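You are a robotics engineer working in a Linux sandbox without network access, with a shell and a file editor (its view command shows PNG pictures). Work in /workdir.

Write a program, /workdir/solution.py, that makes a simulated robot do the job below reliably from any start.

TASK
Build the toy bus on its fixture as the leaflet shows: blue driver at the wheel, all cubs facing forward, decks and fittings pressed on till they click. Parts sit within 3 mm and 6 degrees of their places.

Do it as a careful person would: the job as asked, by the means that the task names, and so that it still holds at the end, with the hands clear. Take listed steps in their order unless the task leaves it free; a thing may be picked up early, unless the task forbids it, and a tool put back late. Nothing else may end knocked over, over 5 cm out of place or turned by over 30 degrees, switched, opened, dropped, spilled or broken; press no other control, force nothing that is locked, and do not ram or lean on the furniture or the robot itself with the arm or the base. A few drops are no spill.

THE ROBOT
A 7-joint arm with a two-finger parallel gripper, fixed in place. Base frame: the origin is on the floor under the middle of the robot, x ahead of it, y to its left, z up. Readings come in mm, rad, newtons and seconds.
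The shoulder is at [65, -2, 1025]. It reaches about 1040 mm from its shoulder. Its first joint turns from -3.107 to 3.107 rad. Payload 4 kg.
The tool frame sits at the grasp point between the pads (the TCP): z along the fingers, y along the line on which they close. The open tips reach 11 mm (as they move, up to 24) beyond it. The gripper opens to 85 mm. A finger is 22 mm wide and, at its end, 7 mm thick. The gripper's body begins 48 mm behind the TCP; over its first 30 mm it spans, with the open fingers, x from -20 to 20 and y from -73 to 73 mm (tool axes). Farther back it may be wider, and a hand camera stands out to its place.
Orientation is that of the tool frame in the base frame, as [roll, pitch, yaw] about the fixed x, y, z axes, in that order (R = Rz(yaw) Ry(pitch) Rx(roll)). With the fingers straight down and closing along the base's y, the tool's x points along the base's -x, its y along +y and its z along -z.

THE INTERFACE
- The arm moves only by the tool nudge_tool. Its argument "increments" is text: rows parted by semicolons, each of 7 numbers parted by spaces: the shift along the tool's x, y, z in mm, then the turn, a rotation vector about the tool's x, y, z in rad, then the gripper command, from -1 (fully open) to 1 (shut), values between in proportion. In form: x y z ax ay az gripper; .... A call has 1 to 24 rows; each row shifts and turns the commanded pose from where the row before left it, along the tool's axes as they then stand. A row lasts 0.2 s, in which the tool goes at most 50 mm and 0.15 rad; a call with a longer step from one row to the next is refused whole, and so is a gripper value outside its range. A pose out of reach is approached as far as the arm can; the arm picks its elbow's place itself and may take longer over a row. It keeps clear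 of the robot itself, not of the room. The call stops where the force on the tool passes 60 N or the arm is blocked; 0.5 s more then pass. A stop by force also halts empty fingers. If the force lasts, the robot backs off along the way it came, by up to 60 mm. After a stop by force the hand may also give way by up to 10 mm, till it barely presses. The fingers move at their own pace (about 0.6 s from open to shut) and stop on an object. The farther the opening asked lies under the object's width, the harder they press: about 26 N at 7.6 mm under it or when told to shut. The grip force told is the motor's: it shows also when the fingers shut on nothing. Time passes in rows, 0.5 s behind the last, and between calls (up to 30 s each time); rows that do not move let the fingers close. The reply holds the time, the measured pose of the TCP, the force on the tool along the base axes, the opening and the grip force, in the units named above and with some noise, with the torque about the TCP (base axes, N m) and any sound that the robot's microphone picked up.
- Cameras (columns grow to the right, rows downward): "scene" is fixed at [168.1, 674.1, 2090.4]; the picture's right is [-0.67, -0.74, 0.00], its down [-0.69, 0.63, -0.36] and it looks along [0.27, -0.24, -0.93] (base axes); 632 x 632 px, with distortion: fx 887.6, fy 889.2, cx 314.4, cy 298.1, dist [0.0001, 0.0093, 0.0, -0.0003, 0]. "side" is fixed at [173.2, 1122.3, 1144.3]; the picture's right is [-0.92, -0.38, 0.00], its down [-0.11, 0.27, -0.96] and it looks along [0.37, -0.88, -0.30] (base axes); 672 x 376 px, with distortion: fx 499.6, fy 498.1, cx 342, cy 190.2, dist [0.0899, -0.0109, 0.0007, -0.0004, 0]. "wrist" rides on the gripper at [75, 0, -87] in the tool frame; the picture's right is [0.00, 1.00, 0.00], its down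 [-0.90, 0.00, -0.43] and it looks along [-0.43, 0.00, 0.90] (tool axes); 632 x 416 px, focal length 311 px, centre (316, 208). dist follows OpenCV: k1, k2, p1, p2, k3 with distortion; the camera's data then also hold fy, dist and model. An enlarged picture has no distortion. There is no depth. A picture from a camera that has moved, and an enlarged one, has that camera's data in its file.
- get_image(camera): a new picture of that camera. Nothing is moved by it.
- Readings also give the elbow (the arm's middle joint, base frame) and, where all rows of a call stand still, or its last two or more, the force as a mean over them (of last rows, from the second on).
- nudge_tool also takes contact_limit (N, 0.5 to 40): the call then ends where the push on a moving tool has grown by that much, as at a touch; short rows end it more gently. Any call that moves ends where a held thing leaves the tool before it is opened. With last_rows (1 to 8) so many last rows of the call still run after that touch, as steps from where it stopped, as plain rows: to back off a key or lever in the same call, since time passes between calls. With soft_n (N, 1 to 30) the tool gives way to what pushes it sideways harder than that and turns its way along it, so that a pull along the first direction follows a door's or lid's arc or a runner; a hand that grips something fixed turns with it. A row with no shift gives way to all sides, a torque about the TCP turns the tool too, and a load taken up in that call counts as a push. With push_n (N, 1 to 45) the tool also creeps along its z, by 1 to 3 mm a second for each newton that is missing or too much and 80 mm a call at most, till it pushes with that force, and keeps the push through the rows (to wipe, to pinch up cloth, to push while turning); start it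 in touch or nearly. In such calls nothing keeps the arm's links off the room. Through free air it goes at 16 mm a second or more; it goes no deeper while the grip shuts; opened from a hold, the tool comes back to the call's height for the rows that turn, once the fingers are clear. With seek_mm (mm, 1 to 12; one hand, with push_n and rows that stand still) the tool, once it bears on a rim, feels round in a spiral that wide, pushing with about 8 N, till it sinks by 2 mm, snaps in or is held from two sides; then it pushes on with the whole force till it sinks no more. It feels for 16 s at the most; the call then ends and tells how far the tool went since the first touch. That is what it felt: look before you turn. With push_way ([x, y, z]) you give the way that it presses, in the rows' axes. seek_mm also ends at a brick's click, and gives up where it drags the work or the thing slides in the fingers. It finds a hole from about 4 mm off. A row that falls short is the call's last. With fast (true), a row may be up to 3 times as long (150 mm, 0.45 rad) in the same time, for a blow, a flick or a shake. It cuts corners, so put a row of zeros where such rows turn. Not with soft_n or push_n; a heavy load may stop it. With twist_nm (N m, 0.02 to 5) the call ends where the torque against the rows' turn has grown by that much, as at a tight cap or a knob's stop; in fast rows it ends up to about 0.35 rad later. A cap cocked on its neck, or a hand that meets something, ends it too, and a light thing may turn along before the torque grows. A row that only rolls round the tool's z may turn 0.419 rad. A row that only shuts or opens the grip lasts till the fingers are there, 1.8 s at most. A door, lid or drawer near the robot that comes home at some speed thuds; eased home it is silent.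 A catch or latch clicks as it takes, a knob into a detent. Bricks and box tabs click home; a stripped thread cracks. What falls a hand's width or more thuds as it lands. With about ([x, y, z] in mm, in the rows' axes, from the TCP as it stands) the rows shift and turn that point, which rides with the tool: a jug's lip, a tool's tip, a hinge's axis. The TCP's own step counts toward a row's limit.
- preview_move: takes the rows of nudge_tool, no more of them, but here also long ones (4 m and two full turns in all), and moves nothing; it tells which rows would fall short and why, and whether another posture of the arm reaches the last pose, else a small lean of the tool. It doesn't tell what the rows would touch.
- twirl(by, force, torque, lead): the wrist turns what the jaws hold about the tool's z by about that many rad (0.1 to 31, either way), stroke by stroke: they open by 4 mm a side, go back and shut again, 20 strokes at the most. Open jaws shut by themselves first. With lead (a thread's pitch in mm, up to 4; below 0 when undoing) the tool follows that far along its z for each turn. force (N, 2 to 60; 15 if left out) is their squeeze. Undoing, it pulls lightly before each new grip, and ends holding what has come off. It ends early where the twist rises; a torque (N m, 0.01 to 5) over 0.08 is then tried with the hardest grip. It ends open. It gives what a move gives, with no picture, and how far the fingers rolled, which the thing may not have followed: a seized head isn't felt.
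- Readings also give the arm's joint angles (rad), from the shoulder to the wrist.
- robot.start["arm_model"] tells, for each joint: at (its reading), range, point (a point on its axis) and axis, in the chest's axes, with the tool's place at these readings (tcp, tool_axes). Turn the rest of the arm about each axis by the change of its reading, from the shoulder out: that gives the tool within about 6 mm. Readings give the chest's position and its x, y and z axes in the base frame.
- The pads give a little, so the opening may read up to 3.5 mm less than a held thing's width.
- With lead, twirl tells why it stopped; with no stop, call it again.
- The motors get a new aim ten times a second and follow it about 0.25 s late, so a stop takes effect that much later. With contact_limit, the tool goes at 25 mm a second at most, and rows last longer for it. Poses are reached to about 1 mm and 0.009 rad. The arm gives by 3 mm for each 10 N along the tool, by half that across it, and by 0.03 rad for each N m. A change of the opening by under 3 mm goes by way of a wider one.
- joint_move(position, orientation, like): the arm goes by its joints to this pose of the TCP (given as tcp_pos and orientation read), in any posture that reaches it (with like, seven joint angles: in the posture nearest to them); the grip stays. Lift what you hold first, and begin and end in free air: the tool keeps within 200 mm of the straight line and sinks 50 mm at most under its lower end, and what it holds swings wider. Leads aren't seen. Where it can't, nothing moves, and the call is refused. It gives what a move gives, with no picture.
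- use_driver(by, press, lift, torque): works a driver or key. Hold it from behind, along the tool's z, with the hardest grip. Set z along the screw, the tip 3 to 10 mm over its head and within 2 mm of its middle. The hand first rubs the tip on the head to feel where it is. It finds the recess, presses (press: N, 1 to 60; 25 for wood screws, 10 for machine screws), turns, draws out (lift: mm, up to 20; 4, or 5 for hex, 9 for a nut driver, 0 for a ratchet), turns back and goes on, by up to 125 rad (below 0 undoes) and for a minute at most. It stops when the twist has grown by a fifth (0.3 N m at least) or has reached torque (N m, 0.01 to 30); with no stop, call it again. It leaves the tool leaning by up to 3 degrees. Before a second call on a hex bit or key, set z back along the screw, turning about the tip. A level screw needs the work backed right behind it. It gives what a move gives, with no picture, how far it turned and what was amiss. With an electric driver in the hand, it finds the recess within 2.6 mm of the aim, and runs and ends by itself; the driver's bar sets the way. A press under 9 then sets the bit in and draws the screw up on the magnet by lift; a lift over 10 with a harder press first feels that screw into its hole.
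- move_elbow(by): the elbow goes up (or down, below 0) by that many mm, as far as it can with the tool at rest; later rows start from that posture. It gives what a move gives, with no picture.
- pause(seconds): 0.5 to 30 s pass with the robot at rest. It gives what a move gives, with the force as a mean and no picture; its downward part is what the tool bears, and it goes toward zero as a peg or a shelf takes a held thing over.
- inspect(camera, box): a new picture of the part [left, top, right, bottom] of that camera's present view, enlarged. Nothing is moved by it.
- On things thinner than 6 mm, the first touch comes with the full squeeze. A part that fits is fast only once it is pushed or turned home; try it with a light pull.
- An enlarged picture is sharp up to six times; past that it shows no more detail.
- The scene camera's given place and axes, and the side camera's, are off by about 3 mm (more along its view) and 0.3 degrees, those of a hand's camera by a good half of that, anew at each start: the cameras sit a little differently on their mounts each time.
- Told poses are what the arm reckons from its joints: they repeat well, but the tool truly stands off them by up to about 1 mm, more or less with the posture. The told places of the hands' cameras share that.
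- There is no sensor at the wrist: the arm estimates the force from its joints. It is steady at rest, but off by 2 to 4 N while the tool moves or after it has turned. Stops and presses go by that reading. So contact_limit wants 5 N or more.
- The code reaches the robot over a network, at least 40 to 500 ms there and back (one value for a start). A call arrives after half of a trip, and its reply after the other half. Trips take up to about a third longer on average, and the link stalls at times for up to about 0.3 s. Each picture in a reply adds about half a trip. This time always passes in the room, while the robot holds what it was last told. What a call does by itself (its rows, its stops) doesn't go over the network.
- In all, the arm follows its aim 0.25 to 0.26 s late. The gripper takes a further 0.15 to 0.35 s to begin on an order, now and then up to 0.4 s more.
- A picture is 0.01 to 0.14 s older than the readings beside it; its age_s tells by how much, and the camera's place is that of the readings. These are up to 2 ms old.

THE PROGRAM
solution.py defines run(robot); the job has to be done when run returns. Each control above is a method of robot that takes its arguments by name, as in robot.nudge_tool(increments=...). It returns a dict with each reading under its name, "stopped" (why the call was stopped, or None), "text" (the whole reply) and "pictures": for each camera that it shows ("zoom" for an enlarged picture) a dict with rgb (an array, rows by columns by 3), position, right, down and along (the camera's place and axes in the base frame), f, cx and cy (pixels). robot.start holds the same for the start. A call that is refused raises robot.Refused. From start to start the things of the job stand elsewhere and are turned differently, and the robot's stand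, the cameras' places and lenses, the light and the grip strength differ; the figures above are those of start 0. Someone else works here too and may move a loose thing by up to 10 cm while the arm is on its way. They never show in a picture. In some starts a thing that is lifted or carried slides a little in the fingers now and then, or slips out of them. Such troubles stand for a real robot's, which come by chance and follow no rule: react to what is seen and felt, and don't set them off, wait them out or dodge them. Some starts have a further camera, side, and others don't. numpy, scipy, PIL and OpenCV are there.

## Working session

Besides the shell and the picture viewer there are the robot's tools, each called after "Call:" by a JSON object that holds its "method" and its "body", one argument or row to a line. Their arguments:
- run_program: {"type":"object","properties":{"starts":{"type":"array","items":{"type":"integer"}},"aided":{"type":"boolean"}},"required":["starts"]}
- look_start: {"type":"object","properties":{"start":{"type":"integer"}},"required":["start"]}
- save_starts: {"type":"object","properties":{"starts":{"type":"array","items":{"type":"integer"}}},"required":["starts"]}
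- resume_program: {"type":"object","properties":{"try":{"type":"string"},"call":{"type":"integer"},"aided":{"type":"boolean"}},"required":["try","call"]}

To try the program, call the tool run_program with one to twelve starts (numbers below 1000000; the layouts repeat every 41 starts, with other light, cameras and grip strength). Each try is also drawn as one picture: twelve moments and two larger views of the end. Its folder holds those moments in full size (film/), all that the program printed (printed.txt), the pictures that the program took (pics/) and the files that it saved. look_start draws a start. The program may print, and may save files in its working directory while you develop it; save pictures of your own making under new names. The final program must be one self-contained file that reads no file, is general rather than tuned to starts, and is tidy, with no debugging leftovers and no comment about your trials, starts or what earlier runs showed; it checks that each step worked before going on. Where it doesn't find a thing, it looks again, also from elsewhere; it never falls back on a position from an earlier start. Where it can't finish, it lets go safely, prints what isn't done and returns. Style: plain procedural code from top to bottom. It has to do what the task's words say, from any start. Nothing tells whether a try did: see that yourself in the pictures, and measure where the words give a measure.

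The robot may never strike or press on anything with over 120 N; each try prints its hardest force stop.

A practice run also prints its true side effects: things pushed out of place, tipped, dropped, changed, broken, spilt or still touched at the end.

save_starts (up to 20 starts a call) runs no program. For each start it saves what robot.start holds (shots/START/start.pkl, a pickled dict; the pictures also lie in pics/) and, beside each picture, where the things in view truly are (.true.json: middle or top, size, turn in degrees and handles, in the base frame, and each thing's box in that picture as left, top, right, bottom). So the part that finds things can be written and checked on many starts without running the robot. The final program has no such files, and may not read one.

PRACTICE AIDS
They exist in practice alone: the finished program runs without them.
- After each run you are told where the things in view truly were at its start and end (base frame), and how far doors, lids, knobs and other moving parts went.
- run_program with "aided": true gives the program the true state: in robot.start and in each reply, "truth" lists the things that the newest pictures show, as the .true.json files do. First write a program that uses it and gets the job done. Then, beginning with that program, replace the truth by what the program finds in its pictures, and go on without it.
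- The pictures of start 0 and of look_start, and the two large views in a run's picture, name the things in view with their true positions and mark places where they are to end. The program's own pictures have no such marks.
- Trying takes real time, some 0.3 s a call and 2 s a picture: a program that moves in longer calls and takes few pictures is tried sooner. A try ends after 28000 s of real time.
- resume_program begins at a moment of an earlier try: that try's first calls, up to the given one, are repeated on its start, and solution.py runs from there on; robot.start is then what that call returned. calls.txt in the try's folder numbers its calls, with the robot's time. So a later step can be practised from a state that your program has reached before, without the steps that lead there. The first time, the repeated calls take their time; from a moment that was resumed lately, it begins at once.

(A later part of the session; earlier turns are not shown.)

```bash
cd /workdir; ls; ls src dev; wc src/*; cat dev/mk.sh; cat src/00* src/10*
```

```text
__pycache__
dev
pics
runs
shots
solution.py
src
start0
dev:
all.sh
cam.py
d0.py
dbg.py
e1.py
e2.py
e3.py
e4.py
f1.py
f2.py
f3.py
fit1.pkl
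fit2.pkl
fit3.pkl
geo10.pkl
k.py
lg.sh
lib0.py
m1.png
m2.png
mk.sh
models.py
mont.py
p0.py
p1.py
pall.sh
rect.py
sheet.py
src_013
sub.py
t.py
t1.py
t10.png
t19.png
t2.py
t3.py
v.py
worlds.pkl

src:
00_head.py
10_geom.py
20_shapes.py
30_fit.py
35_find.py
40_arm.py
45_look.py
50_grip.py
60_handle.py
70_job.py
   16    95   589 src/00_head.py
  163   748  6001 src/10_geom.py
  154   970  6984 src/20_shapes.py
  159  1024  7681 src/30_fit.py
  351  2361 18934 src/35_find.py
  201  1048  8412 src/40_arm.py
  144   893  7550 src/45_look.py
  258  1818 13368 src/50_grip.py
  285  1668 13300 src/60_handle.py
  147   672  6418 src/70_job.py
 1878 11297 89237 total
#!/bin/bash
# usage: mk.sh extra.py  -> solution.py from src + extra
cd /workdir; cat src/*.py > solution.py; for f in "$@"; do cat $f >> solution.py; done; python3 -m py_compile solution.py
"""Builds the toy bus on its fixture, in the order of the leaflet.

Every part is known by its shape. The scene camera finds the parts, the hand camera measures them by
fitting their edges, and each is gripped, checked in the fingers, set in, pressed home and checked again.
Lengths are in mm and angles in degrees; a pose is a 4 x 4 matrix in the base frame.
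"""
import itertools
import re

import cv2
import numpy as np
from scipy.ndimage import binary_fill_holes, distance_transform_edt, median_filter
from scipy.spatial import ConvexHull
from scipy.spatial.transform import Rotation


# ---------------------------------------------------------------- geometry

def unit(v):
    v = np.asarray(v, float)
    return v / np.maximum(np.linalg.norm(v, axis=-1, keepdims=True), 1e-12)


def wrap(angle, period=360.0):
    return (angle + period / 2) % period - period / 2


def level(angle):
    """The level unit vector with this heading in degrees."""
    return np.array([np.cos(np.radians(angle)), np.sin(np.radians(angle)), 0.0])


def pose(place=(0, 0, 0), yaw=0.0, turn=None):
    T = np.eye(4)
    T[:3, :3] = Rotation.from_euler("z", yaw, degrees=True).as_matrix() if turn is None else turn
    T[:3, 3] = place
    return T


def apply(T, points):
    return np.asarray(points, float) @ T[:3, :3].T + T[:3, 3]


def inverse(T):
    return pose(-T[:3, :3].T @ T[:3, 3], turn=T[:3, :3].T)


def twist(step):
    """The pose for a shift (mm) and a rotation vector (degrees)."""
    return pose(step[:3], turn=Rotation.from_rotvec(step[3:], degrees=True).as_matrix())


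def untwist(T):
    return np.r_[T[:3, 3], Rotation.from_matrix(T[:3, :3]).as_rotvec(degrees=True)]


def yaw_of(T):
    return np.degrees(np.arctan2(T[1, 0], T[0, 0]))


def lean_of(T):
    return np.degrees(np.arccos(np.clip(T[2, 2], -1, 1)))


def circle(radius, x=0.0, y=0.0, n=24):
    a = 2 * np.pi * np.arange(n) / n
    return np.c_[x + radius * np.cos(a), y + radius * np.sin(a)]


def oblong(x0, x1, y0, y1):
    return np.array([[x0, y0], [x1, y0], [x1, y1], [x0, y1]], float)


def at_height(outline, z):
    return np.c_[outline, np.full(len(outline), float(z))]


def prism(outline, z0, z1):
    return np.vstack([at_height(outline, z0), at_height(outline, z1)])


def box(x0, x1, y0, y1, z0, z1):
    return prism(oblong(x0, x1, y0, y1), z0, z1)


def lathe(profile, x=0.0, y=0.0, n=24):
    """Points of a turned solid; the profile lists (radius, height)."""
    return np.vstack([at_height(circle(r, x, y, n), z) for r, z in profile])


def ball(middle, radii, n=16):
    a = np.linspace(-1.45, 1.45, n // 2 + 1)
    return lathe(zip(np.cos(a), np.sin(a)), n=n) * radii + middle


def skin(faces, pitch):
    """Points about a pitch apart all over these triangles."""
    points = []
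    for a, b, c in faces:
        n = int(max(np.linalg.norm(b - a), np.linalg.norm(c - a), np.linalg.norm(c - b)) / pitch) + 1
        i, j = np.triu_indices(n + 1)
        points.append(a + np.outer(i / n, b - a) + np.outer(1 - j / n, c - a))
    points = np.vstack(points)
    return points[np.unique(np.round(points / pitch), axis=0, return_index=True)[1]]


def build(solids, marks=(), period=360, roll=360):
    """A shape from convex solids (paint, points) and closed lines drawn on them (points, outward normal).

    It looks the same after a turn by the period about its z (0 for a round thing), or by the roll about its y.
    """
    corners, edges, sides, planes, paints, faces = [], [], [], [], [], []
    count = 0
    for paint, points in solids:
        hull = ConvexHull(points)
        normals = hull.equations[:, :3]
        for i, (face, neighbours) in enumerate(zip(hull.simplices, hull.neighbors)):
            for k, j in enumerate(neighbours):
                if j > i and normals[i] @ normals[j] < 0.9999:
                    edges.append(np.delete(face, k) + count)
                    sides.append([normals[i], normals[j]])
        planes.append(np.unique(hull.equations.round(5), axis=0))
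        paints.append(paint)
        faces += list(points[hull.simplices])
        corners.append(points)
        count += len(points)
    sharp = [a @ b < 0.6 for a, b in sides]
    for points, normal in marks:
        n = len(points)
        edges += [[count + i, count + (i + 1) % n] for i in range(n)]
        sides += [[unit(normal)] * 2] * n
        sharp += [True] * n
        corners.append(points)
        count += n
    corners = np.vstack(corners)
    low, high = corners.min(0), corners.max(0)
    radius = np.linalg.norm(high - low) / 2
    return dict(corners=corners, edges=np.array(edges), sides=np.array(sides), sharp=np.array(sharp),
                planes=planes, paints=np.array(paints), solids=[points for _, points in solids],
                middle=(low + high) / 2, radius=radius, period=period, roll=roll,
                skin=skin(faces, max(1.5, radius / 40)))


def first_hits(shape, eye, points, margin=0.0):
    """Where the rays from the eye through the points enter the shape (1 is at the point), and which solid."""
    rays = (points - eye).astype(np.float32)
    nearest, solid = np.full(len(points), np.inf), np.full(len(points), -1)
    for k, planes in enumerate(shape["planes"]):
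        rate = rays @ planes[:, :3].T.astype(np.float32)
        rate[np.abs(rate) < 1e-6] = 1e-6
        t = -(planes[:, :3] @ eye + planes[:, 3] + margin).astype(np.float32) / rate
        enter = np.where(rate < 0, t, 0).max(1)
        hit = (enter < np.where(rate > 0, t, np.inf).min(1)) & (enter < nearest)
        nearest[hit], solid[hit] = enter[hit], k
    return nearest, solid


def hidden(points, eye, things):
    """Which points lie behind any of the things, given as (shape, pose)."""
    behind = np.zeros(len(points), bool)
    for shape, T in things:
        back = inverse(T)
        behind |= first_hits(shape, apply(back, eye), apply(back, points), 0.12)[0] < 1
    return behind


def edge_samples(shape, eye, count):
    """Corner pairs and fractions of points spread evenly over the edges that face the eye, and their pitch."""
    a, b = shape["corners"][shape["edges"].T]
    sight = unit(eye - a)
    facing = np.einsum("ijk,ik->ij", shape["sides"], sight)
    shown = ((facing[:, 0] > 0) != (facing[:, 1] > 0)) | (shape["sharp"] & (facing.min(1) > 0.12))
    length = np.linalg.norm(np.cross(b - a, sight), axis=1) * shown
    total = np.cumsum(length)
    along = (np.arange(count) + 0.5) * total[-1] / count
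    which = np.searchsorted(total, along)
    return shape["edges"][which], 1 - (total[which] - along) / length[which], total[-1] / count
```

```bash
cd /workdir; cat src/20* src/30*
```

```text
# ---------------------------------------------------------------- the things (x forward, z up from the foot)

UP = (0, 0, 1)


def nosed(half_length, half_width, corner):
    x, y = half_length, half_width
    return np.array([[-x, -y], [x - corner, -y], [x, corner - y], [x, y - corner], [x - corner, y], [-x, y]])


def peg(x, y, radius, z0, z1):
    return lathe([(radius, z0), (radius, z1 - 1), (radius - 1, z1)], x, y, 12)


def flat(outline, z):
    return at_height(outline, z), UP


def facing_front(outline, x):
    return np.c_[np.full(len(outline), float(x)), outline], (1, 0, 0)


def on_both_sides(outline, y):
    return [(np.insert(outline, 1, side * y, axis=1), (0, side, 0)) for side in (-1, 1)]


def fixture_shape():
    solids = [("grey", box(-111.7, 111.7, -51.8, 51.8, 0, 6)), ("grey", box(-87.5, 87.5, -21.8, 21.8, 6, 15.7))]
    walls = [(-85.6, 0, 180, 26.2), (85.6, 0, 0, 14.1)]
    for side in (-1, 1):
        walls += [(-80.3, side * 26.6, side * 90, 5), (79.5, side * 20.5, side * 45, 8.3)]
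        solids += [("grey", box(side * 111.7, side * 134.2, -12, 12, 0, 5.8)),
                   ("grey", lathe([(5.1, 5.8), (5.1, 6.7)], side * 124.4, 0, 16))]
    for x, y, yaw, half in walls:
        section = [(0, 6), (3.8, 6), (3.8, 20.9), (1.3, 20.9), (0, 19.1)]
        solids.append(("black", apply(pose((x, y, 0), yaw), [[a, b, z] for a, z in section for b in (-half, half)])))
    arrow = np.array([[15.8, -45.6], [27.2, -41.1], [15.8, -36.6]])
    return build(solids, [flat(oblong(-30, 30, -48.1, -34.1), 6), flat(arrow, 6)])


def stand_shape():
    solids = [("grey", box(-62, 62, -42, 42, 0, 3))]
    for s in (-1, 1):
        solids += [("grey", box(s * 62, s * 84.2, -12, 12, 0, 3)), ("grey", lathe([(5, 3), (5, 6)], s * 74.2, 0, 16))]
        solids += [("grey", box(s * 31 + t * 12, s * 31 + t * 16, -42, 42, 3, 6.4)) for t in (-1, 1)]
    return build(solids, period=180)


def leaflet_shape():
    lean = pose(turn=Rotation.from_euler("y", -60, degrees=True).as_matrix())
    return build([("white", apply(lean, box(0, 303, -210, 210, 0, 2)))])


def chassis_shape():
    solids = [("blue", prism(nosed(85, 26, 12), 0.4, 8)), ("blue", peg(71, 0, 2.9, 8, 19)),
              ("blue", peg(-74, 0, 2.9, 8, 19))]
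    prong = [(2.45, 8), (5.8, 8), (5.8, 21), (4.3, 21), (2.45, 18.3)]
    for s in (-1, 1):
        solids += [("blue", box(s * 20.5, s * 23, -12.5, 12.5, 8, 11.9)),
                   ("blue", box(-20.5, 20.5, s * 12.5, s * 15, 8, 11.9))]
        for t in (-1, 1):
            solids.append(("blue", box(s * 52 - 2.45, s * 52 + 2.45, t * 17, t * 22, 8, 12.8)))
            solids += [("blue", np.array([[s * 52 + u * a, t * y, z] for a, z in prong for y in (17, 22)]))
                       for u in (-1, 1)]
    return build(solids)


def wheel_set_shape():
    def on_axle(profile, n):
        return lathe(profile, n=n)[:, [0, 2, 1]] + [0, 0, 20]

    solids = [("white", on_axle([(6, -15.1), (6, 15.1)], 16)), ("grey", on_axle([(2, -28.2), (2, 28.2)], 10))]
    marks = []
    for s in (-1, 1):
        solids.append(("black", on_axle([(18.3, s * 28.2), (19.9, s * 29.8), (19.9, s * 36.2), (18.3, s * 37.9)], 32)))
        marks += [(on_axle([(12.45, s * 28.2)], 24), (0, -s, 0)), (on_axle([(12.45, s * 37.9)], 24), (0, s, 0))]
    return build(solids, marks, period=180, roll=1)


def lower_deck_shape():
    solids = [("red", prism(nosed(85, 26, 12), 0.3, 30)), ("red", peg(41, 0, 2.4, 30, 37.2))]
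    for side in (-1, 1):
        solids += [("red", peg(x, side * 19, 2.9, 30, 38.2)) for x in (-76, 44)]
        solids.append(("red", peg(67, side * 11, 2.4, 30, 37.2)))
    return build(solids, [flat(circle(12.4, x, 0, 32), 30) for x in (-52, -17, 18)])


def upper_deck_shape():
    outline = np.vstack([circle(5.4, x, y, 16) for x in (-63.7, 63.7) for y in (-20.7, 20.7)])
    marks = [flat(circle(12.1, x, 0, 32), 16) for x in (-39, -6, 27)]
    marks += [flat(circle(3.4, x, y, 16), 16) for x in (-60, 60) for y in (-19, 19)]
    marks += [flat(oblong(42.3, 52.3, -14.2, 14.2), 16), *on_both_sides(oblong(-60, 60, 5.2, 9), 26.1)]
    return build([("yellow", prism(outline, 0.4, 16))], marks)


def bonnet_shape():
    grille = [facing_front(oblong(-10, 10, z - 1.15, z + 1.15), 14) for z in (4.1, 7.95, 11.8)]
    return build([("yellow", prism(nosed(14, 23.9, 10.7), 0.3, 14.8)), ("yellow", peg(1.4, 0, 2.45, 14.8, 22.2))],
                 grille)


def petals(heading, spread, z, radius, thickness):
    return [("purple", ball(level(heading + 72 * k) * spread + [0, 0, z], (radius, radius, thickness), 10))
            for k in range(5)]


def steering_wheel_shape():
    ring = [(7.9, 12.8), (8.7, 13), (9.3, 13.6), (9.5, 14.4), (9.4, 14.95), (9.1, 15.2)]
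    spokes = [(apply(pose(yaw=yaw), at_height(oblong(1, 5.8, y, y), 15.2)[:2]), UP) for yaw in (0, 120, 240) for y in (-1, 1)]
    return build([("grey", lathe([(6, 0), (6, 1.2), (4.8, 3.9)])), ("grey", lathe([(4.8, 3), (4.8, 11.3)])),
                  ("grey", lathe(ring, n=30))], spokes, 120)


def pillar_shape():
    return build([("white", lathe([(6.9, 0), (6.9, 9), (5.55, 10.7)])), ("white", lathe([(5.55, 10), (5.55, 42)])),
                  ("white", lathe([(5.55, 41), (6.6, 41.8), (6.6, 42.1)])),
                  ("white", lathe([(3, 42), (3, 49), (2, 50.1)], n=16))], period=0)


def cub_shape():
    a = np.linspace(0, np.pi / 2, 5)
    middle, radii = np.array([0, 0, 28.7]), np.array([10.4, 12.4, 11.3])
    solids = [("shirt", lathe([(9.5, 0.3), (10.5, 1.3), *zip(4.4 + 6.1 * np.cos(a), 14.8 + 6.1 * np.sin(a))])),
              ("cream", ball(middle, radii, 20)), ("cream", ball((9.2, 0, 26.1), (2.7, 4.45, 3.2), 10)),
              *petals(180, 3.75, 39.9, 3, 2.55)]
    marks = [facing_front(circle(1.35, 0, z, 8), 10.5) for z in (9, 13.5)]
    marks.append(facing_front(circle(1, n=8) * [1.2, 0.7] + [0, 27.3], 11.8))
    for side in (-1, 1):
        solids.append(("cream", ball((0, side * 9.5, 34.8), (2, 3.4, 3.4), 12)))
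        eye = circle(1, n=8) * [0.7, 0.85] + [side * 4.85, 31.7]
        eye = np.c_[10.55 * np.sqrt(1 - (((eye - middle[1:]) / radii[1:]) ** 2).sum(1)), eye]
        marks.append((eye, (eye.mean(0) - middle) / radii ** 2))
    return build(solids, marks)


SHAPES = {
    "fixture": fixture_shape(),
    "stand": stand_shape(),
    "leaflet": leaflet_shape(),
    "chassis": chassis_shape(),
    "ballast": build([("grey", box(-19.9, 19.9, -11.8, 11.8, 0.2, 13))], period=180, roll=180),
    "wheel set": wheel_set_shape(),
    "lower deck": lower_deck_shape(),
    "steering wheel": steering_wheel_shape(),
    "cub": cub_shape(),
    "bonnet": bonnet_shape(),
    "flower": build([("purple", lathe([(6.05, 0.2), (6.05, 10.6)])), *petals(90, 5.3, 12, 4.05, 3.45)], period=72),
    "pillar": pillar_shape(),
    "upper deck": upper_deck_shape(),
    "windscreen": build([("grey", box(-4, 4, -13, 13, 0.2, 11)), ("cyan", box(-1.85, 1.85, -16.6, 16.6, 11.7, 30.5))],
                        period=180),
}


# ---------------------------------------------------------------- fitting shapes to pictures

def project(view, points):
    p = apply(inverse(view["pose"]), points)
    return p[..., :2] / np.maximum(p[..., 2:], 1e-3) * view["f"] + view["centre"]


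def on_level(view, pixels, z):
    """Where the rays through these pixels meet the height z."""
    flat = (np.asarray(pixels, float) - view["centre"]) / view["f"]
    rays = np.concatenate([flat, np.ones_like(flat[..., :1])], -1) @ view["pose"][:3, :3].T
    eye = view["pose"][:3, 3]
    return eye + rays * (z - eye[2]) / rays[..., 2:]


def inside(view, pixels, border=2):
    rows, columns = view["rgb"].shape[:2]
    return ((pixels >= border) & (pixels <= [columns - 1 - border, rows - 1 - border])).all(-1)


def sample(image, pixels):
    pixels = np.ascontiguousarray(pixels, np.float32)
    return cv2.remap(image, pixels, None, cv2.INTER_LINEAR, borderMode=cv2.BORDER_REPLICATE)


def slopes(view):
    """The picture's gradients of brightness and of two colour differences, and the level of their noise."""
    if "slopes" not in view:
        log = np.log(cv2.GaussianBlur(view["rgb"].astype(np.float32), (0, 0), 1.1) + 25)
        mixed = log @ np.array([[1 / 3, 1, 0.5], [1 / 3, -1, 0.5], [1 / 3, 0, -1]], np.float32)
        gx, gy = cv2.Scharr(mixed, -1, 1, 0) / 32, cv2.Scharr(mixed, -1, 0, 1) / 32
        view["slopes"] = gx, gy, 0.004 + 2 * np.median(np.linalg.norm(gx[::3, ::3], axis=2))
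    return view["slopes"]


def edge_peaks(view, pixels, normals, reach):
    """Offsets (pixels along the normals) and strengths (0 to 1) of the picture's edges near these points."""
    gx, gy, noise = slopes(view)
    steps = np.arange(-reach - 1, reach + 2)
    line = pixels[:, None] + steps[:, None] * normals[:, None]
    nx, ny = normals[:, None, :1], normals[:, None, 1:]
    sx, sy = sample(gx, line), sample(gy, line)
    across = np.linalg.norm(sx * nx + sy * ny, axis=2)
    lengthwise = np.linalg.norm(sy * nx - sx * ny, axis=2)
    left, mid, right = across[:, :-2], across[:, 1:-1], across[:, 2:]
    clean = np.maximum(mid - 1.5 * lengthwise[:, 1:-1], 0)
    strength = clean ** 2 / (clean ** 2 + noise ** 2) * clean ** 0.15 / 0.05 ** 0.15
    strength *= (mid >= left) & (mid > right) & inside(view, line[:, 1:-1])
    shift = 0.5 * (left - right) / np.minimum(left - 2 * mid + right, -1e-9)
    return steps[1:-1] + np.clip(shift, -0.5, 0.5), np.minimum(strength, 1.0)


def trace(shape, T, view, others=(), count=400):
    """The shape's visible edge points: base frame places, pixels, normals in the picture, and their pitch."""
    eye = view["pose"][:3, 3]
    pairs, part, pitch = edge_samples(shape, apply(inverse(T), eye), count)
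    a, b = apply(T, shape["corners"][pairs.T])
    points = a + (b - a) * part[:, None]
    pixels = project(view, points)
    normals = unit(project(view, points + 0.1 * unit(b - a)) - pixels) @ np.array([[0, 1], [-1, 0]])
    keep = inside(view, pixels, 4)
    if "seen" in view:
        keep[keep] = view["seen"][tuple(pixels[keep].astype(int).T[::-1])]
    keep[keep] = ~hidden(points[keep], eye, [(shape, T), *others, *view["blockers"]])
    return points[keep], pixels[keep], normals[keep], pitch


def sensitivity(view, points, normals, frame):
    """Pixels that edge points move along their normals for each mm and degree that they move in the frame."""
    base, local = project(view, points), apply(inverse(frame), points)
    moved = [project(view, apply(frame @ twist(step), local)) for step in np.eye(6) * 0.01]
    return np.stack([((m - base) * normals).sum(1) / 0.01 for m in moved], 1)


def pixels_per_mm(view, point):
    return view["f"] / np.linalg.norm(point - view["pose"][:3, 3])


def pivot(shape, T, axes):
    return pose(apply(T, shape["middle"]), turn=axes)


def search(shape, T, views, span, others=(), axes=np.eye(3)):
    """The pose within the span (six half ranges, mm and degrees along the axes) that covers most edges."""
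    span, frame = np.array(span, float), pivot(shape, T, axes)
    traced = []
    for view in views:
        points, pixels, normals, _ = trace(shape, T, view, others, 260)
        if len(points) > 10:
            traced.append((view, pixels, normals, sensitivity(view, points, normals, frame),
                           pixels_per_mm(view, frame[:3, 3])))
    if not traced:
        return T
    effect = np.max([np.percentile(np.abs(J), 85, axis=0) / scale for *_, J, scale in traced], 0) * span
    pitch = 0.3
    while np.prod(2 * np.ceil(effect / pitch) + 1) > 25000:
        pitch *= 1.1
    ranges = [np.linspace(-s, s, 2 * int(np.ceil(e / pitch)) + 1) for s, e in zip(span, effect)]
    steps = np.stack(np.meshgrid(*ranges), -1).reshape(-1, 6).astype(np.float32)
    score = np.zeros(len(steps))
    for view, pixels, normals, J, scale in traced:
        reach = int((np.abs(J) @ span).max()) + 2
        _, strength = edge_peaks(view, pixels, normals, reach)
        width = max(1.0, 0.7 * pitch * scale)
        near = strength.copy()
        for k in range(1, min(int(2.5 * width) + 1, reach)):
            fade = np.exp(-0.5 * (k / width) ** 2)
            near[:, k:] = np.maximum(near[:, k:], fade * strength[:, :-k])
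            near[:, :-k] = np.maximum(near[:, :-k], fade * strength[:, k:])
        index = (steps @ J.T.astype(np.float32) + (reach + 0.5)).astype(np.int32)
        index += np.arange(len(J), dtype=np.int32) * near.shape[1]
        score += near.astype(np.float32).ravel()[index].sum(1)
    score *= 1 - 0.03 * (steps ** 2 / np.maximum(span, 1e-6) ** 2).mean(1)
    return frame @ twist(steps[score.argmax()].astype(float)) @ inverse(frame) @ T


def match(view, pixels, normals, width):
    """For each point, the offset of the best edge within about the width, and how well it agrees (0 to 1)."""
    offsets, strength = edge_peaks(view, pixels, normals, int(3 * width) + 1)
    weight = strength * np.exp(-0.5 * (offsets / width) ** 2)
    rows, best = np.arange(len(pixels)), weight.argmax(1)
    return offsets[rows, best], weight[rows, best]


def refine(shape, T, views, slack, others=(), axes=np.eye(3), widths=(0.8, 0.5, 0.35, 0.25, 0.2, 0.2)):
    """The pose pulled onto the nearest edges, and its agreement. Slack is the doubt in each freedom."""
    slack, total, agreement = np.maximum(slack, 1e-4), np.zeros(6), 0.0
    for width in widths:
        frame = pivot(shape, T, axes)
        normal, target, weights = np.diag(1 / slack ** 2), -total / slack ** 2, []
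        for view in views:
            points, pixels, normals, _ = trace(shape, T, view, others)
            if len(points) < 10:
                continue
            scale = pixels_per_mm(view, frame[:3, 3])
            offset, weight = match(view, pixels, normals, max(width * scale, 1.0))
            J = sensitivity(view, points, normals, frame) / scale
            normal = normal + 2 * J.T @ (J * weight[:, None])
            target = target + 2 * J.T @ (weight * offset / scale)
            weights.append(weight)
        if not weights:
            return T, 0.0
        step = np.linalg.solve(normal, target)
        total += step
        T = frame @ twist(step) @ inverse(frame) @ T
        agreement = np.concatenate(weights).mean()
    return T, agreement


def evidence(shape, T, views, others=(), width=0.3):
    """The length of edges that the views bear out, less a fifth of all that should show."""
    total = 0.0
    for view in views:
        _, pixels, normals, pitch = trace(shape, T, view, others)
        if len(pixels):
            total += pitch * (match(view, pixels, normals, max(width * pixels_per_mm(view, T[:3, 3]), 1.0))[1] - 0.2).sum()
    return total
```

```bash
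cd /workdir; cat src/35*
```

```text
# ---------------------------------------------------------------- finding things on the table

HUES = {"red": (340, 372, 0.35), "orange": (8, 32, 0.5), "yellow": (32, 62, 0.3), "green": (95, 170, 0.3),
        "cyan": (170, 208, 0.15), "blue": (200, 245, 0.35), "purple": (255, 305, 0.22)}
SHIRTS = ("blue", "green", "orange")

# What there is to find, in the order of the search: how many, and what gives each away.
STOCK = {"leaflet": (1, "print"), "chassis": (1, "blue"), "lower deck": (1, "red"), "upper deck": (1, "yellow"),
         "wheel set": (2, "dark"), "fixture": (1, "bulk"), "stand": (1, "bulk"), "bonnet": (1, "yellow"),
         "cub": (6, "purple"), "flower": (1, "purple"), "windscreen": (1, "cyan"), "steering wheel": (1, "dark"),
         "pillar": (4, "edges"), "ballast": (1, "edges")}
FURNITURE = ("leaflet", "stand", "fixture")


def pixel_grid(columns, rows):
    return np.stack(np.meshgrid(columns, rows), -1)


def stitch(tiles, whole, zoom=3):
    """One sharp view from enlarged pictures of a fixed camera, each shaded like the whole picture."""
    size = tuple(zoom * n for n in whole["rgb"].shape[1::-1])
    view = dict(whole, f=whole["f"] * zoom, centre=(whole["centre"] + 0.5) * zoom - 0.5, rgb=cv2.resize(whole["rgb"], size))
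    for tile in tiles:
        shape = tile["rgb"].shape[1::-1]
        grid = pixel_grid(*[(np.arange(40) + 0.5) * n / 40 - 0.5 for n in shape])
        there = sample(cv2.blur(whole["rgb"], (3, 3)), (grid - tile["centre"]) * whole["f"] / tile["f"] + whole["centre"])
        gain = median_filter((there + 1.0) / (sample(cv2.blur(tile["rgb"], (9, 9)), grid) + 1.0), (9, 9, 1))
        rgb = np.clip(tile["rgb"] * cv2.resize(cv2.blur(gain, (5, 5)), shape), 0, 255).astype(np.uint8)
        ratio = view["f"] / tile["f"]
        cv2.warpAffine(rgb, np.c_[np.eye(2) * ratio, view["centre"] - ratio * tile["centre"]], size, view["rgb"],
                       cv2.INTER_LINEAR, cv2.BORDER_TRANSPARENT)
    return view


def paint_maps(rgb, table):
    """For each paint, where the picture shows it, judged against the colour of the table."""
    hue, strength, light = cv2.split(cv2.cvtColor((rgb / table).astype(np.float32), cv2.COLOR_RGB2HSV))
    maps = {name: ((hue - low) % 360 < high - low) & (strength > least) & (light > 0.25)
            for name, (low, high, least) in HUES.items()}
    maps.update(black=(light < 0.8) & (strength < 0.4), white=(light > 1.1) & (strength < 0.25),
                grey=strength < 0.25, shirt=np.any([maps[name] for name in SHIRTS], 0),
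                cream=(light > 0.9) & (strength > 0.06) & (strength < 0.4) & (hue > 10) & (hue < 70))
    return maps


def table_colour(view, point):
    if "bare" not in view:
        return np.full(3, np.median(view["rgb"][::8, ::8]))
    return sample(view["bare"]["rgb"], project(view["bare"], point)[None, None])[0, 0]


def from_above(view, middle, radius, scale):
    """The view as if its camera looked straight down, cut to a square round the middle; scale is pixels a mm."""
    eye, size = view["pose"][:3, 3], 2 * int(radius * scale) + 1
    top = dict(pose=pose(eye, turn=np.diag([1.0, -1, -1])), f=scale * (eye[2] - middle[2]), centre=np.zeros(2),
               blockers=view["blockers"], table=table_colour(view, middle))
    top["centre"] = size // 2 - project(top, middle)
    fine = max(1, round(pixels_per_mm(view, middle) / scale))
    grid = pixel_grid(*[(np.arange(size * fine) + 0.5) / fine - 0.5] * 2)
    pixels = project(view, on_level(top, grid, middle[2]))
    top["rgb"] = cv2.resize(sample(view["rgb"], pixels), (size, size), interpolation=cv2.INTER_AREA)
    top["seen"] = inside(view, pixels[::fine, ::fine])
    return top


def paint_samples(shape, T, view, others=()):
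    """Pixels spread over the shape, by the paint that should show there."""
    eye, corners = view["pose"][:3, 3], project(view, apply(T, shape["corners"]))
    pixels = pixel_grid(*np.linspace(corners.min(0), corners.max(0), 20).T).reshape(-1, 2)
    pixels = pixels[inside(view, pixels)]
    points, back = on_level(view, pixels, T[2, 3] - 100), inverse(T)
    depth, solid = first_hits(shape, apply(back, eye), apply(back, points), 0.3)
    keep = solid >= 0
    keep[keep] = ~hidden(eye + (points[keep] - eye) * depth[keep, None], eye, [*others, *view["blockers"]])
    paints = shape["paints"][solid]
    found = {name: pixels[keep & (paints == name)] for name in set(shape["paints"])}
    return {name: there for name, there in found.items() if len(there) >= max(2, 0.07 * keep.sum())}


def paint_share(maps, pixels):
    return maps[tuple(np.round(pixels).astype(int).T[::-1])].mean()


def sweep(shape, turns, view, seed, reach, others=()):
    """The likeliest few poses, each in one of the turns, resting at the seed's height and within reach of it."""
    scale = min(2.4, 40 / shape["radius"])
    top = from_above(view, seed, reach + 1.6 * shape["radius"] + 10 / scale, scale)
    gx, gy, noise = slopes(top)
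    maps = {name: cv2.blur(there * top["seen"].astype(np.float32), (3, 3)) for name, there in paint_maps(top["rgb"], top["table"]).items()}
    for k in range(8):
        x, y, _ = level(22.5 * k).astype(np.float32)
        clean = np.maximum(np.linalg.norm(gx * x + gy * y, axis=2) - 1.5 * np.linalg.norm(gy * x - gx * y, axis=2), 0)
        maps[k] = clean / (clean + noise) * top["seen"]
    n, everywhere = int(reach * scale), np.ones_like(top["seen"])

    def gather(keys, pixels):
        total = np.zeros((2 * n + 1, 2 * n + 1), np.float32)
        for key, (x, y) in zip(keys, np.round(pixels).astype(int)):
            total += maps[key][y - n:y + n + 1, x - n:x + n + 1]
        return total / max(len(pixels), 1)

    best = []
    for turn in turns:
        T = pose(seed - turn @ shape["middle"], turn=turn)
        T[2, 3] = seed[2] - (shape["corners"] @ turn[2]).min() - 0.2
        _, pixels, normals, _ = trace(shape, T, dict(top, seen=everywhere), others, 140)
        keep = inside(top, pixels, n + 1)
        edges = gather(np.round(np.degrees(np.arctan2(*normals[keep].T[::-1])) / 22.5).astype(int) % 8, pixels[keep])
        paints = [gather([name] * len(there), there[inside(top, there, n + 1)])
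                  for name, there in paint_samples(shape, T, top, others).items()]
        score = edges * (0.3 + sum(paints) / max(len(paints), 1))
        y, x = np.unravel_index(score.argmax(), score.shape)
        shrink = 1 - shape["middle"][2] / (view["pose"][2, 3] - seed[2])
        best.append((score.max(), pose(np.array([x - n, n - y, 0]) * shrink / scale) @ T))
    likely = []
    for _, T in sorted(best, key=lambda pair: -pair[0]):
        if len(likely) < 3 and all(np.trace(T[:3, :3].T @ other[:3, :3]) < 2.9 for other in likely):
            likely.append(T)
    return likely


def turned(shape, T, yaw):
    """The pose turned about the shape's own upright line through its middle."""
    return T @ pose(shape["middle"], yaw) @ pose(-shape["middle"])


def turns_of(shape, rest):
    period = max(shape["period"], 1) if abs(rest[2, 2]) > 0.99 else 360
    return [pose(yaw=yaw)[:3, :3] @ rest for yaw in np.arange(0, period, 6 if shape["radius"] > 50 else 15)]


def relief(things, table):
    """A function that tells for points how high the things, or the table, stand there."""
    def cells(points):
        return tuple(np.clip(points[:, :2] / 2 + 400.5, 0, 999).astype(int).T)

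    heights = np.full((1000, 1000), table, np.float32)
    points = cloud(thing for thing in things if thing["kind"] != "leaflet")
    np.maximum.at(heights, cells(points), points[:, 2])
    heights = cv2.morphologyEx(heights, cv2.MORPH_CLOSE, np.ones((3, 3)))
    return lambda points: heights[cells(points)]


def come_to_rest(shape, T, ground, steps=(0.2, 0.15, 0.1, 0.03, 0)):
    """The pose into which the shape would sink and tip on the ground, by steps of at most so many rad."""
    local, weight = np.vstack([shape["skin"][::6], shape["corners"]]), shape["skin"].mean(0)
    for step in steps:
        points, centre = apply(T, local), apply(T, weight)
        tips = pixel_grid(*[np.linspace(-step, step, 9)] * 2).reshape(-1, 2)
        lifts = (ground(points) - points[:, 2] - tips @ (points - centre)[:, :2].T).max(1)
        best = np.argmin(lifts + 0.3 * np.linalg.norm(tips, axis=1))
        T = pose(centre) @ twist([0, 0, lifts[best], *np.degrees([tips[best, 1], -tips[best, 0]]), 0]) @ pose(-centre) @ T
    return T


def righted(shape, T):
    """The most upright of the poses that look the same as T."""
    rolls = np.arange(0, 360, shape["roll"])
    roll = rolls[np.argmax(T[2, 2] * np.cos(np.radians(rolls)) + T[2, 0] * np.sin(np.radians(rolls)))]
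    return T @ pose(shape["middle"]) @ twist([0, 0, 0, 0, roll, 0]) @ pose(-shape["middle"])


def resting_turns(shape):
    """The turns in which the shape may rest: upright, on its sides and on its head."""
    turns = [np.eye(3)]
    for yaw, lean in [(yaw, 85) for yaw in range(0, shape["period"] or 1, 90)] + [(45, 160)]:
        T = pose(turn=Rotation.from_euler("zy", [yaw, lean], degrees=True).as_matrix())
        turn = righted(shape, come_to_rest(shape, T, lambda points: 0, [0.2] * 9 + [0.1, 0.05, 0.02, 0.01]))[:3, :3]
        ups = [apply(pose(yaw=spin), turn[2]) for spin in range(0, 360, shape["period"] or 10)]
        if (np.array(ups) @ np.array(turns)[:, 2].T).max() < 0.8:
            turns.append(turn)
    return turns


def judge(shape, T, view, others=()):
    """The pose pulled onto the picture's edges, and how well edges and paints bear it out (0 to 1)."""
    scale = min(pixels_per_mm(view, T[:3, 3]), 300 / shape["radius"])
    top = from_above(view, apply(T, shape["middle"]), 1.2 * shape["radius"] + 12, scale)
    doubt = max(1.5, shape["radius"] / 25)
    T = search(shape, T, [top], (doubt, doubt, 0, 0, 0, 4 if shape["period"] else 0), others)
    T, agreement = refine(shape, T, [top], (5, 5, 0, 0, 0, 8), others, widths=np.geomspace(0.8, 0.4, 4) * max(1, doubt / 4))
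    maps = paint_maps(top["rgb"], top["table"])
    shares = [paint_share(maps[name], there) for name, there in paint_samples(shape, T, top, others).items()]
    return T, agreement * (0.3 + 0.7 * np.mean(shares or [0]))


def shirt_votes(T, view, others=()):
    """How much of a cub's shirt shows each of the shirt colours."""
    there = paint_samples(SHAPES["cub"], T, view, others).get("shirt", np.zeros((0, 2)))
    maps = paint_maps(sample(view["rgb"], there[None]), table_colour(view, T[:3, 3])) if len(there) else {}
    return {name: maps[name].sum() / (len(there) + 10) if maps else 0.0 for name in SHIRTS}


def table_top(top):
    """The bare table's pixels in a view from above (the largest plain area), and those that it surrounds."""
    gx, gy, noise = slopes(top)
    rough = np.sqrt((gx ** 2 + gy ** 2).sum(2)) > 2 * noise
    plain = top["seen"] & (distance_transform_edt(~rough) > 3)
    _, labels, stats, _ = cv2.connectedComponentsWithStats(plain.astype(np.uint8), connectivity=4)
    plain = labels == 1 + stats[1:, cv2.CC_STAT_AREA].argmax()
    closed = distance_transform_edt(distance_transform_edt(~np.pad(plain, 40)) < 32)[40:-40, 40:-40] > 31
    return plain, binary_fill_holes(closed | plain) & top["seen"]


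def spread(image, sigma):
    """A wide blur, done on a smaller copy."""
    step = max(1.0, sigma / 3)
    small = cv2.resize(image.astype(np.float32), None, fx=1 / step, fy=1 / step, interpolation=cv2.INTER_AREA)
    return cv2.resize(cv2.GaussianBlur(small, (0, 0), sigma / step), image.shape[1::-1])


def blot(mask, view, thing):
    """Clears the pixels of the mask that the thing accounts for."""
    shape, T = SHAPES[thing["kind"]], thing["T"]
    rim = int((5 + shape["radius"] ** 2 / 8000) * pixels_per_mm(view, T[:3, 3]))
    for solid in shape["solids"]:
        outline = cv2.convexHull(np.round(project(view, apply(T, solid))).astype(np.int32))
        cv2.polylines(cv2.fillConvexPoly(mask, outline, 0), [outline], True, 0, rim)


def as_blockers(things):
    return [(SHAPES[thing["kind"]], thing["T"]) for thing in things]


def skin_of(thing):
    return apply(thing["T"], SHAPES[thing["kind"]]["skin"])


def cloud(things):
    return np.vstack([np.zeros((0, 3))] + [skin_of(thing) for thing in things])


def clashes(thing, things):
    """Whether the thing would stand partly inside any of the things."""
    points = skin_of(thing)[::3]
    for shape, T in as_blockers(things):
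        local = apply(inverse(T), points)
        local = local[np.linalg.norm(local - shape["middle"], axis=1) < shape["radius"]]
        if sum(((local @ planes[:, :3].T + planes[:, 3]).max(1) < -0.7).sum() for planes in shape["planes"]) > 0.02 * len(points):
            return True
    return False


def best_near(kind, view, seed, things, rest=np.eye(3), ground=None):
    """The best fitting thing of this kind near the seed that rests in this way; with a ground, also on other things."""
    shape = SHAPES[kind]
    turns = turns_of(shape, rest)
    near = as_blockers(thing for thing in things if np.linalg.norm(thing["T"][:3, 3] - seed) < 200)
    if kind == "leaflet":
        turns = [turn for turn in turns if turn[:, 0] @ unit(seed * [1, 1, 0]) > 0.5]
        for reach in (200, 120):
            seed = np.r_[apply(sweep(shape, turns, view, seed, reach)[0], shape["middle"])[:2], seed[2]]
    guesses = sweep(shape, turns, view, seed, min(0.8 * shape["radius"] + 6, 80), near if kind == "stand" else ())
    judged = sorted((judge(shape, T, view, near) for T in guesses), key=lambda pair: -pair[1])
    if shape["period"] == 360 and kind != "leaflet":
        judged.append(judge(shape, turned(shape, judged[0][0], 180), view, near))
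    found = [thing for T, score in judged if not clashes(thing := dict(kind=kind, T=T, score=score), things)]
    for T in guesses if ground else ():
        middle = apply(T, shape["middle"])
        rise = apply(come_to_rest(shape, T, ground), shape["middle"])[2] - middle[2]
        if abs(rise) > 2:
            T = pose(on_level(view, project(view, middle), middle[2] + rise) - middle) @ T
            T, score = judge(shape, come_to_rest(shape, T, ground), view, near)
            found.append(dict(kind=kind, T=T, score=score))
    return max(found, key=lambda thing: thing["score"], default=dict(score=0))


def changes(view, before):
    """The view with a map of what has changed (0 to 1) since the earlier one in the place of its picture."""
    now, then = (np.log(cv2.GaussianBlur(one["rgb"].astype(np.float32), (0, 0), 1) + 25) for one in (view, before))
    change = np.linalg.norm(now - then - np.median(now - then, (0, 1)), axis=2)
    least = max(0.12, 4 * np.median(change))
    return dict(view, rgb=np.clip(change / least - 1, 0, 1).astype(np.float32))


def lacking(things):
    counts = {kind: count - sum(thing["kind"] == kind for thing in things) for kind, (count, _) in STOCK.items()}
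    return {kind: count for kind, count in counts.items() if count > 0}


def find_fallen(kind, view, ray, things, changed):
    """The best fitting thing of this kind, in any posture, at about the place that the ray from the camera meets."""
    shape, ground = SHAPES[kind], relief(things, ray[-1, 2])
    met = ray[np.argmax(ground(ray) >= ray[:, 2])]
    seed = np.r_[on_level(view, project(view, met), met[2] + shape["middle"][2])[:2], met[2]]
    best = dict(score=0)
    for rest in resting_turns(shape):
        thing = best_near(kind, view, seed, things, rest, ground if changed else None)
        if thing["score"] and changed:
            share = sample(changed["rgb"], project(changed, skin_of(thing))[None]).mean()
            thing["score"] *= 0.6 + 0.6 * share if lies_on_table(thing, ray[-1, 2]) else 1.2 * share
        best = max(best, thing, key=lambda thing: thing["score"])
        if best["score"] > 0.7:
            break
    return best


def lies_on_table(thing, table):
    return apply(thing["T"], SHAPES[thing["kind"]]["corners"])[:, 2].min() < table + 4.5


def find_things(view, middle, radius, things, fallen=False, mistaken=()):
    """Adds to the things those of the stock that are lacking and show in the view, near this middle of the table."""
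    top = from_above(view, middle, radius, 0.8)
    plain, table = table_top(top)
    bare = spread(top["rgb"] * plain[..., None], 50) + 0.01 * np.median(top["rgb"][plain], 0)
    view["bare"] = dict(top, rgb=(bare / (spread(plain, 50)[..., None] + 0.01)).astype(np.float32))
    signs = paint_maps(top["rgb"], view["bare"]["rgb"])
    gx, gy, noise = slopes(top)
    edges = np.sqrt((gx ** 2 + gy ** 2).sum(2)) > 4 * noise
    signs.update(edges=edges, bulk=~plain, dark=signs["black"] & edges,
                 print=edges * spread(signs["white"], 8) * (top["seen"] & ~table & (distance_transform_edt(~table) < 200)))
    changed, free = view.get("changes"), table.astype(np.float32)
    fresh = free * from_above(changed, middle, radius, 0.8)["rgb"] if changed else 0 * free
    for thing in things:
        blot(free, top, thing)

    def accept(thing):
        things.append(thing)
        blot(free, top, thing)
        blot(fresh, top, thing)

    def worth(thing):
        return thing["score"] - 0.1 * sum(one["kind"] == thing["kind"] and clashes(thing, [one]) for one in mistaken)

    for kind, count in lacking(things).items():
        shape, untried, doubtful = SHAPES[kind], np.ones_like(free), []
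        for _ in range(count + (2 + 2 * fallen if shape["radius"] > 40 else 10)):
            shown = np.maximum(signs[STOCK[kind][1]] * (1 if kind == "leaflet" else free), fresh)
            density = (spread(shown, 0.35 * shape["radius"]) - spread(shown, 1.2 * shape["radius"])) * untried
            y, x = np.unravel_index(density.argmax(), density.shape)
            if density[y, x] < 0.01 or kind not in lacking(things):
                break
            cv2.circle(untried, (int(x), int(y)), int(0.55 * shape["radius"]), 0, -1)
            if fallen and kind not in FURNITURE:
                ray = np.array([on_level(top, (x, y), middle[2] + rise) for rise in range(150, -1, -2)])
                thing = find_fallen(kind, view, ray, things, changed)
            else:
                seed = on_level(top, (x, y), middle[2] + shape["middle"][2])
                thing = best_near(kind, view, np.r_[seed[:2], middle[2] + 3 * (kind == "wheel set")], things)
            if thing["score"] > 0.3 and worth(thing) > 0.6:
                accept(thing)
            elif thing["score"] > 0.3:
                doubtful.append(thing)
                cv2.circle(untried, np.int32(project(top, apply(thing["T"], shape["middle"]))), int(shape["radius"]), 0, -1)
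        for thing in sorted(doubtful, key=worth, reverse=True):
            if kind in lacking(things) and worth(thing) > 0.25 and not clashes(thing, [one for one in things if one["kind"] == kind or not fallen]):
                accept(thing)
    return top, table & (distance_transform_edt(~plain) < 5)
```

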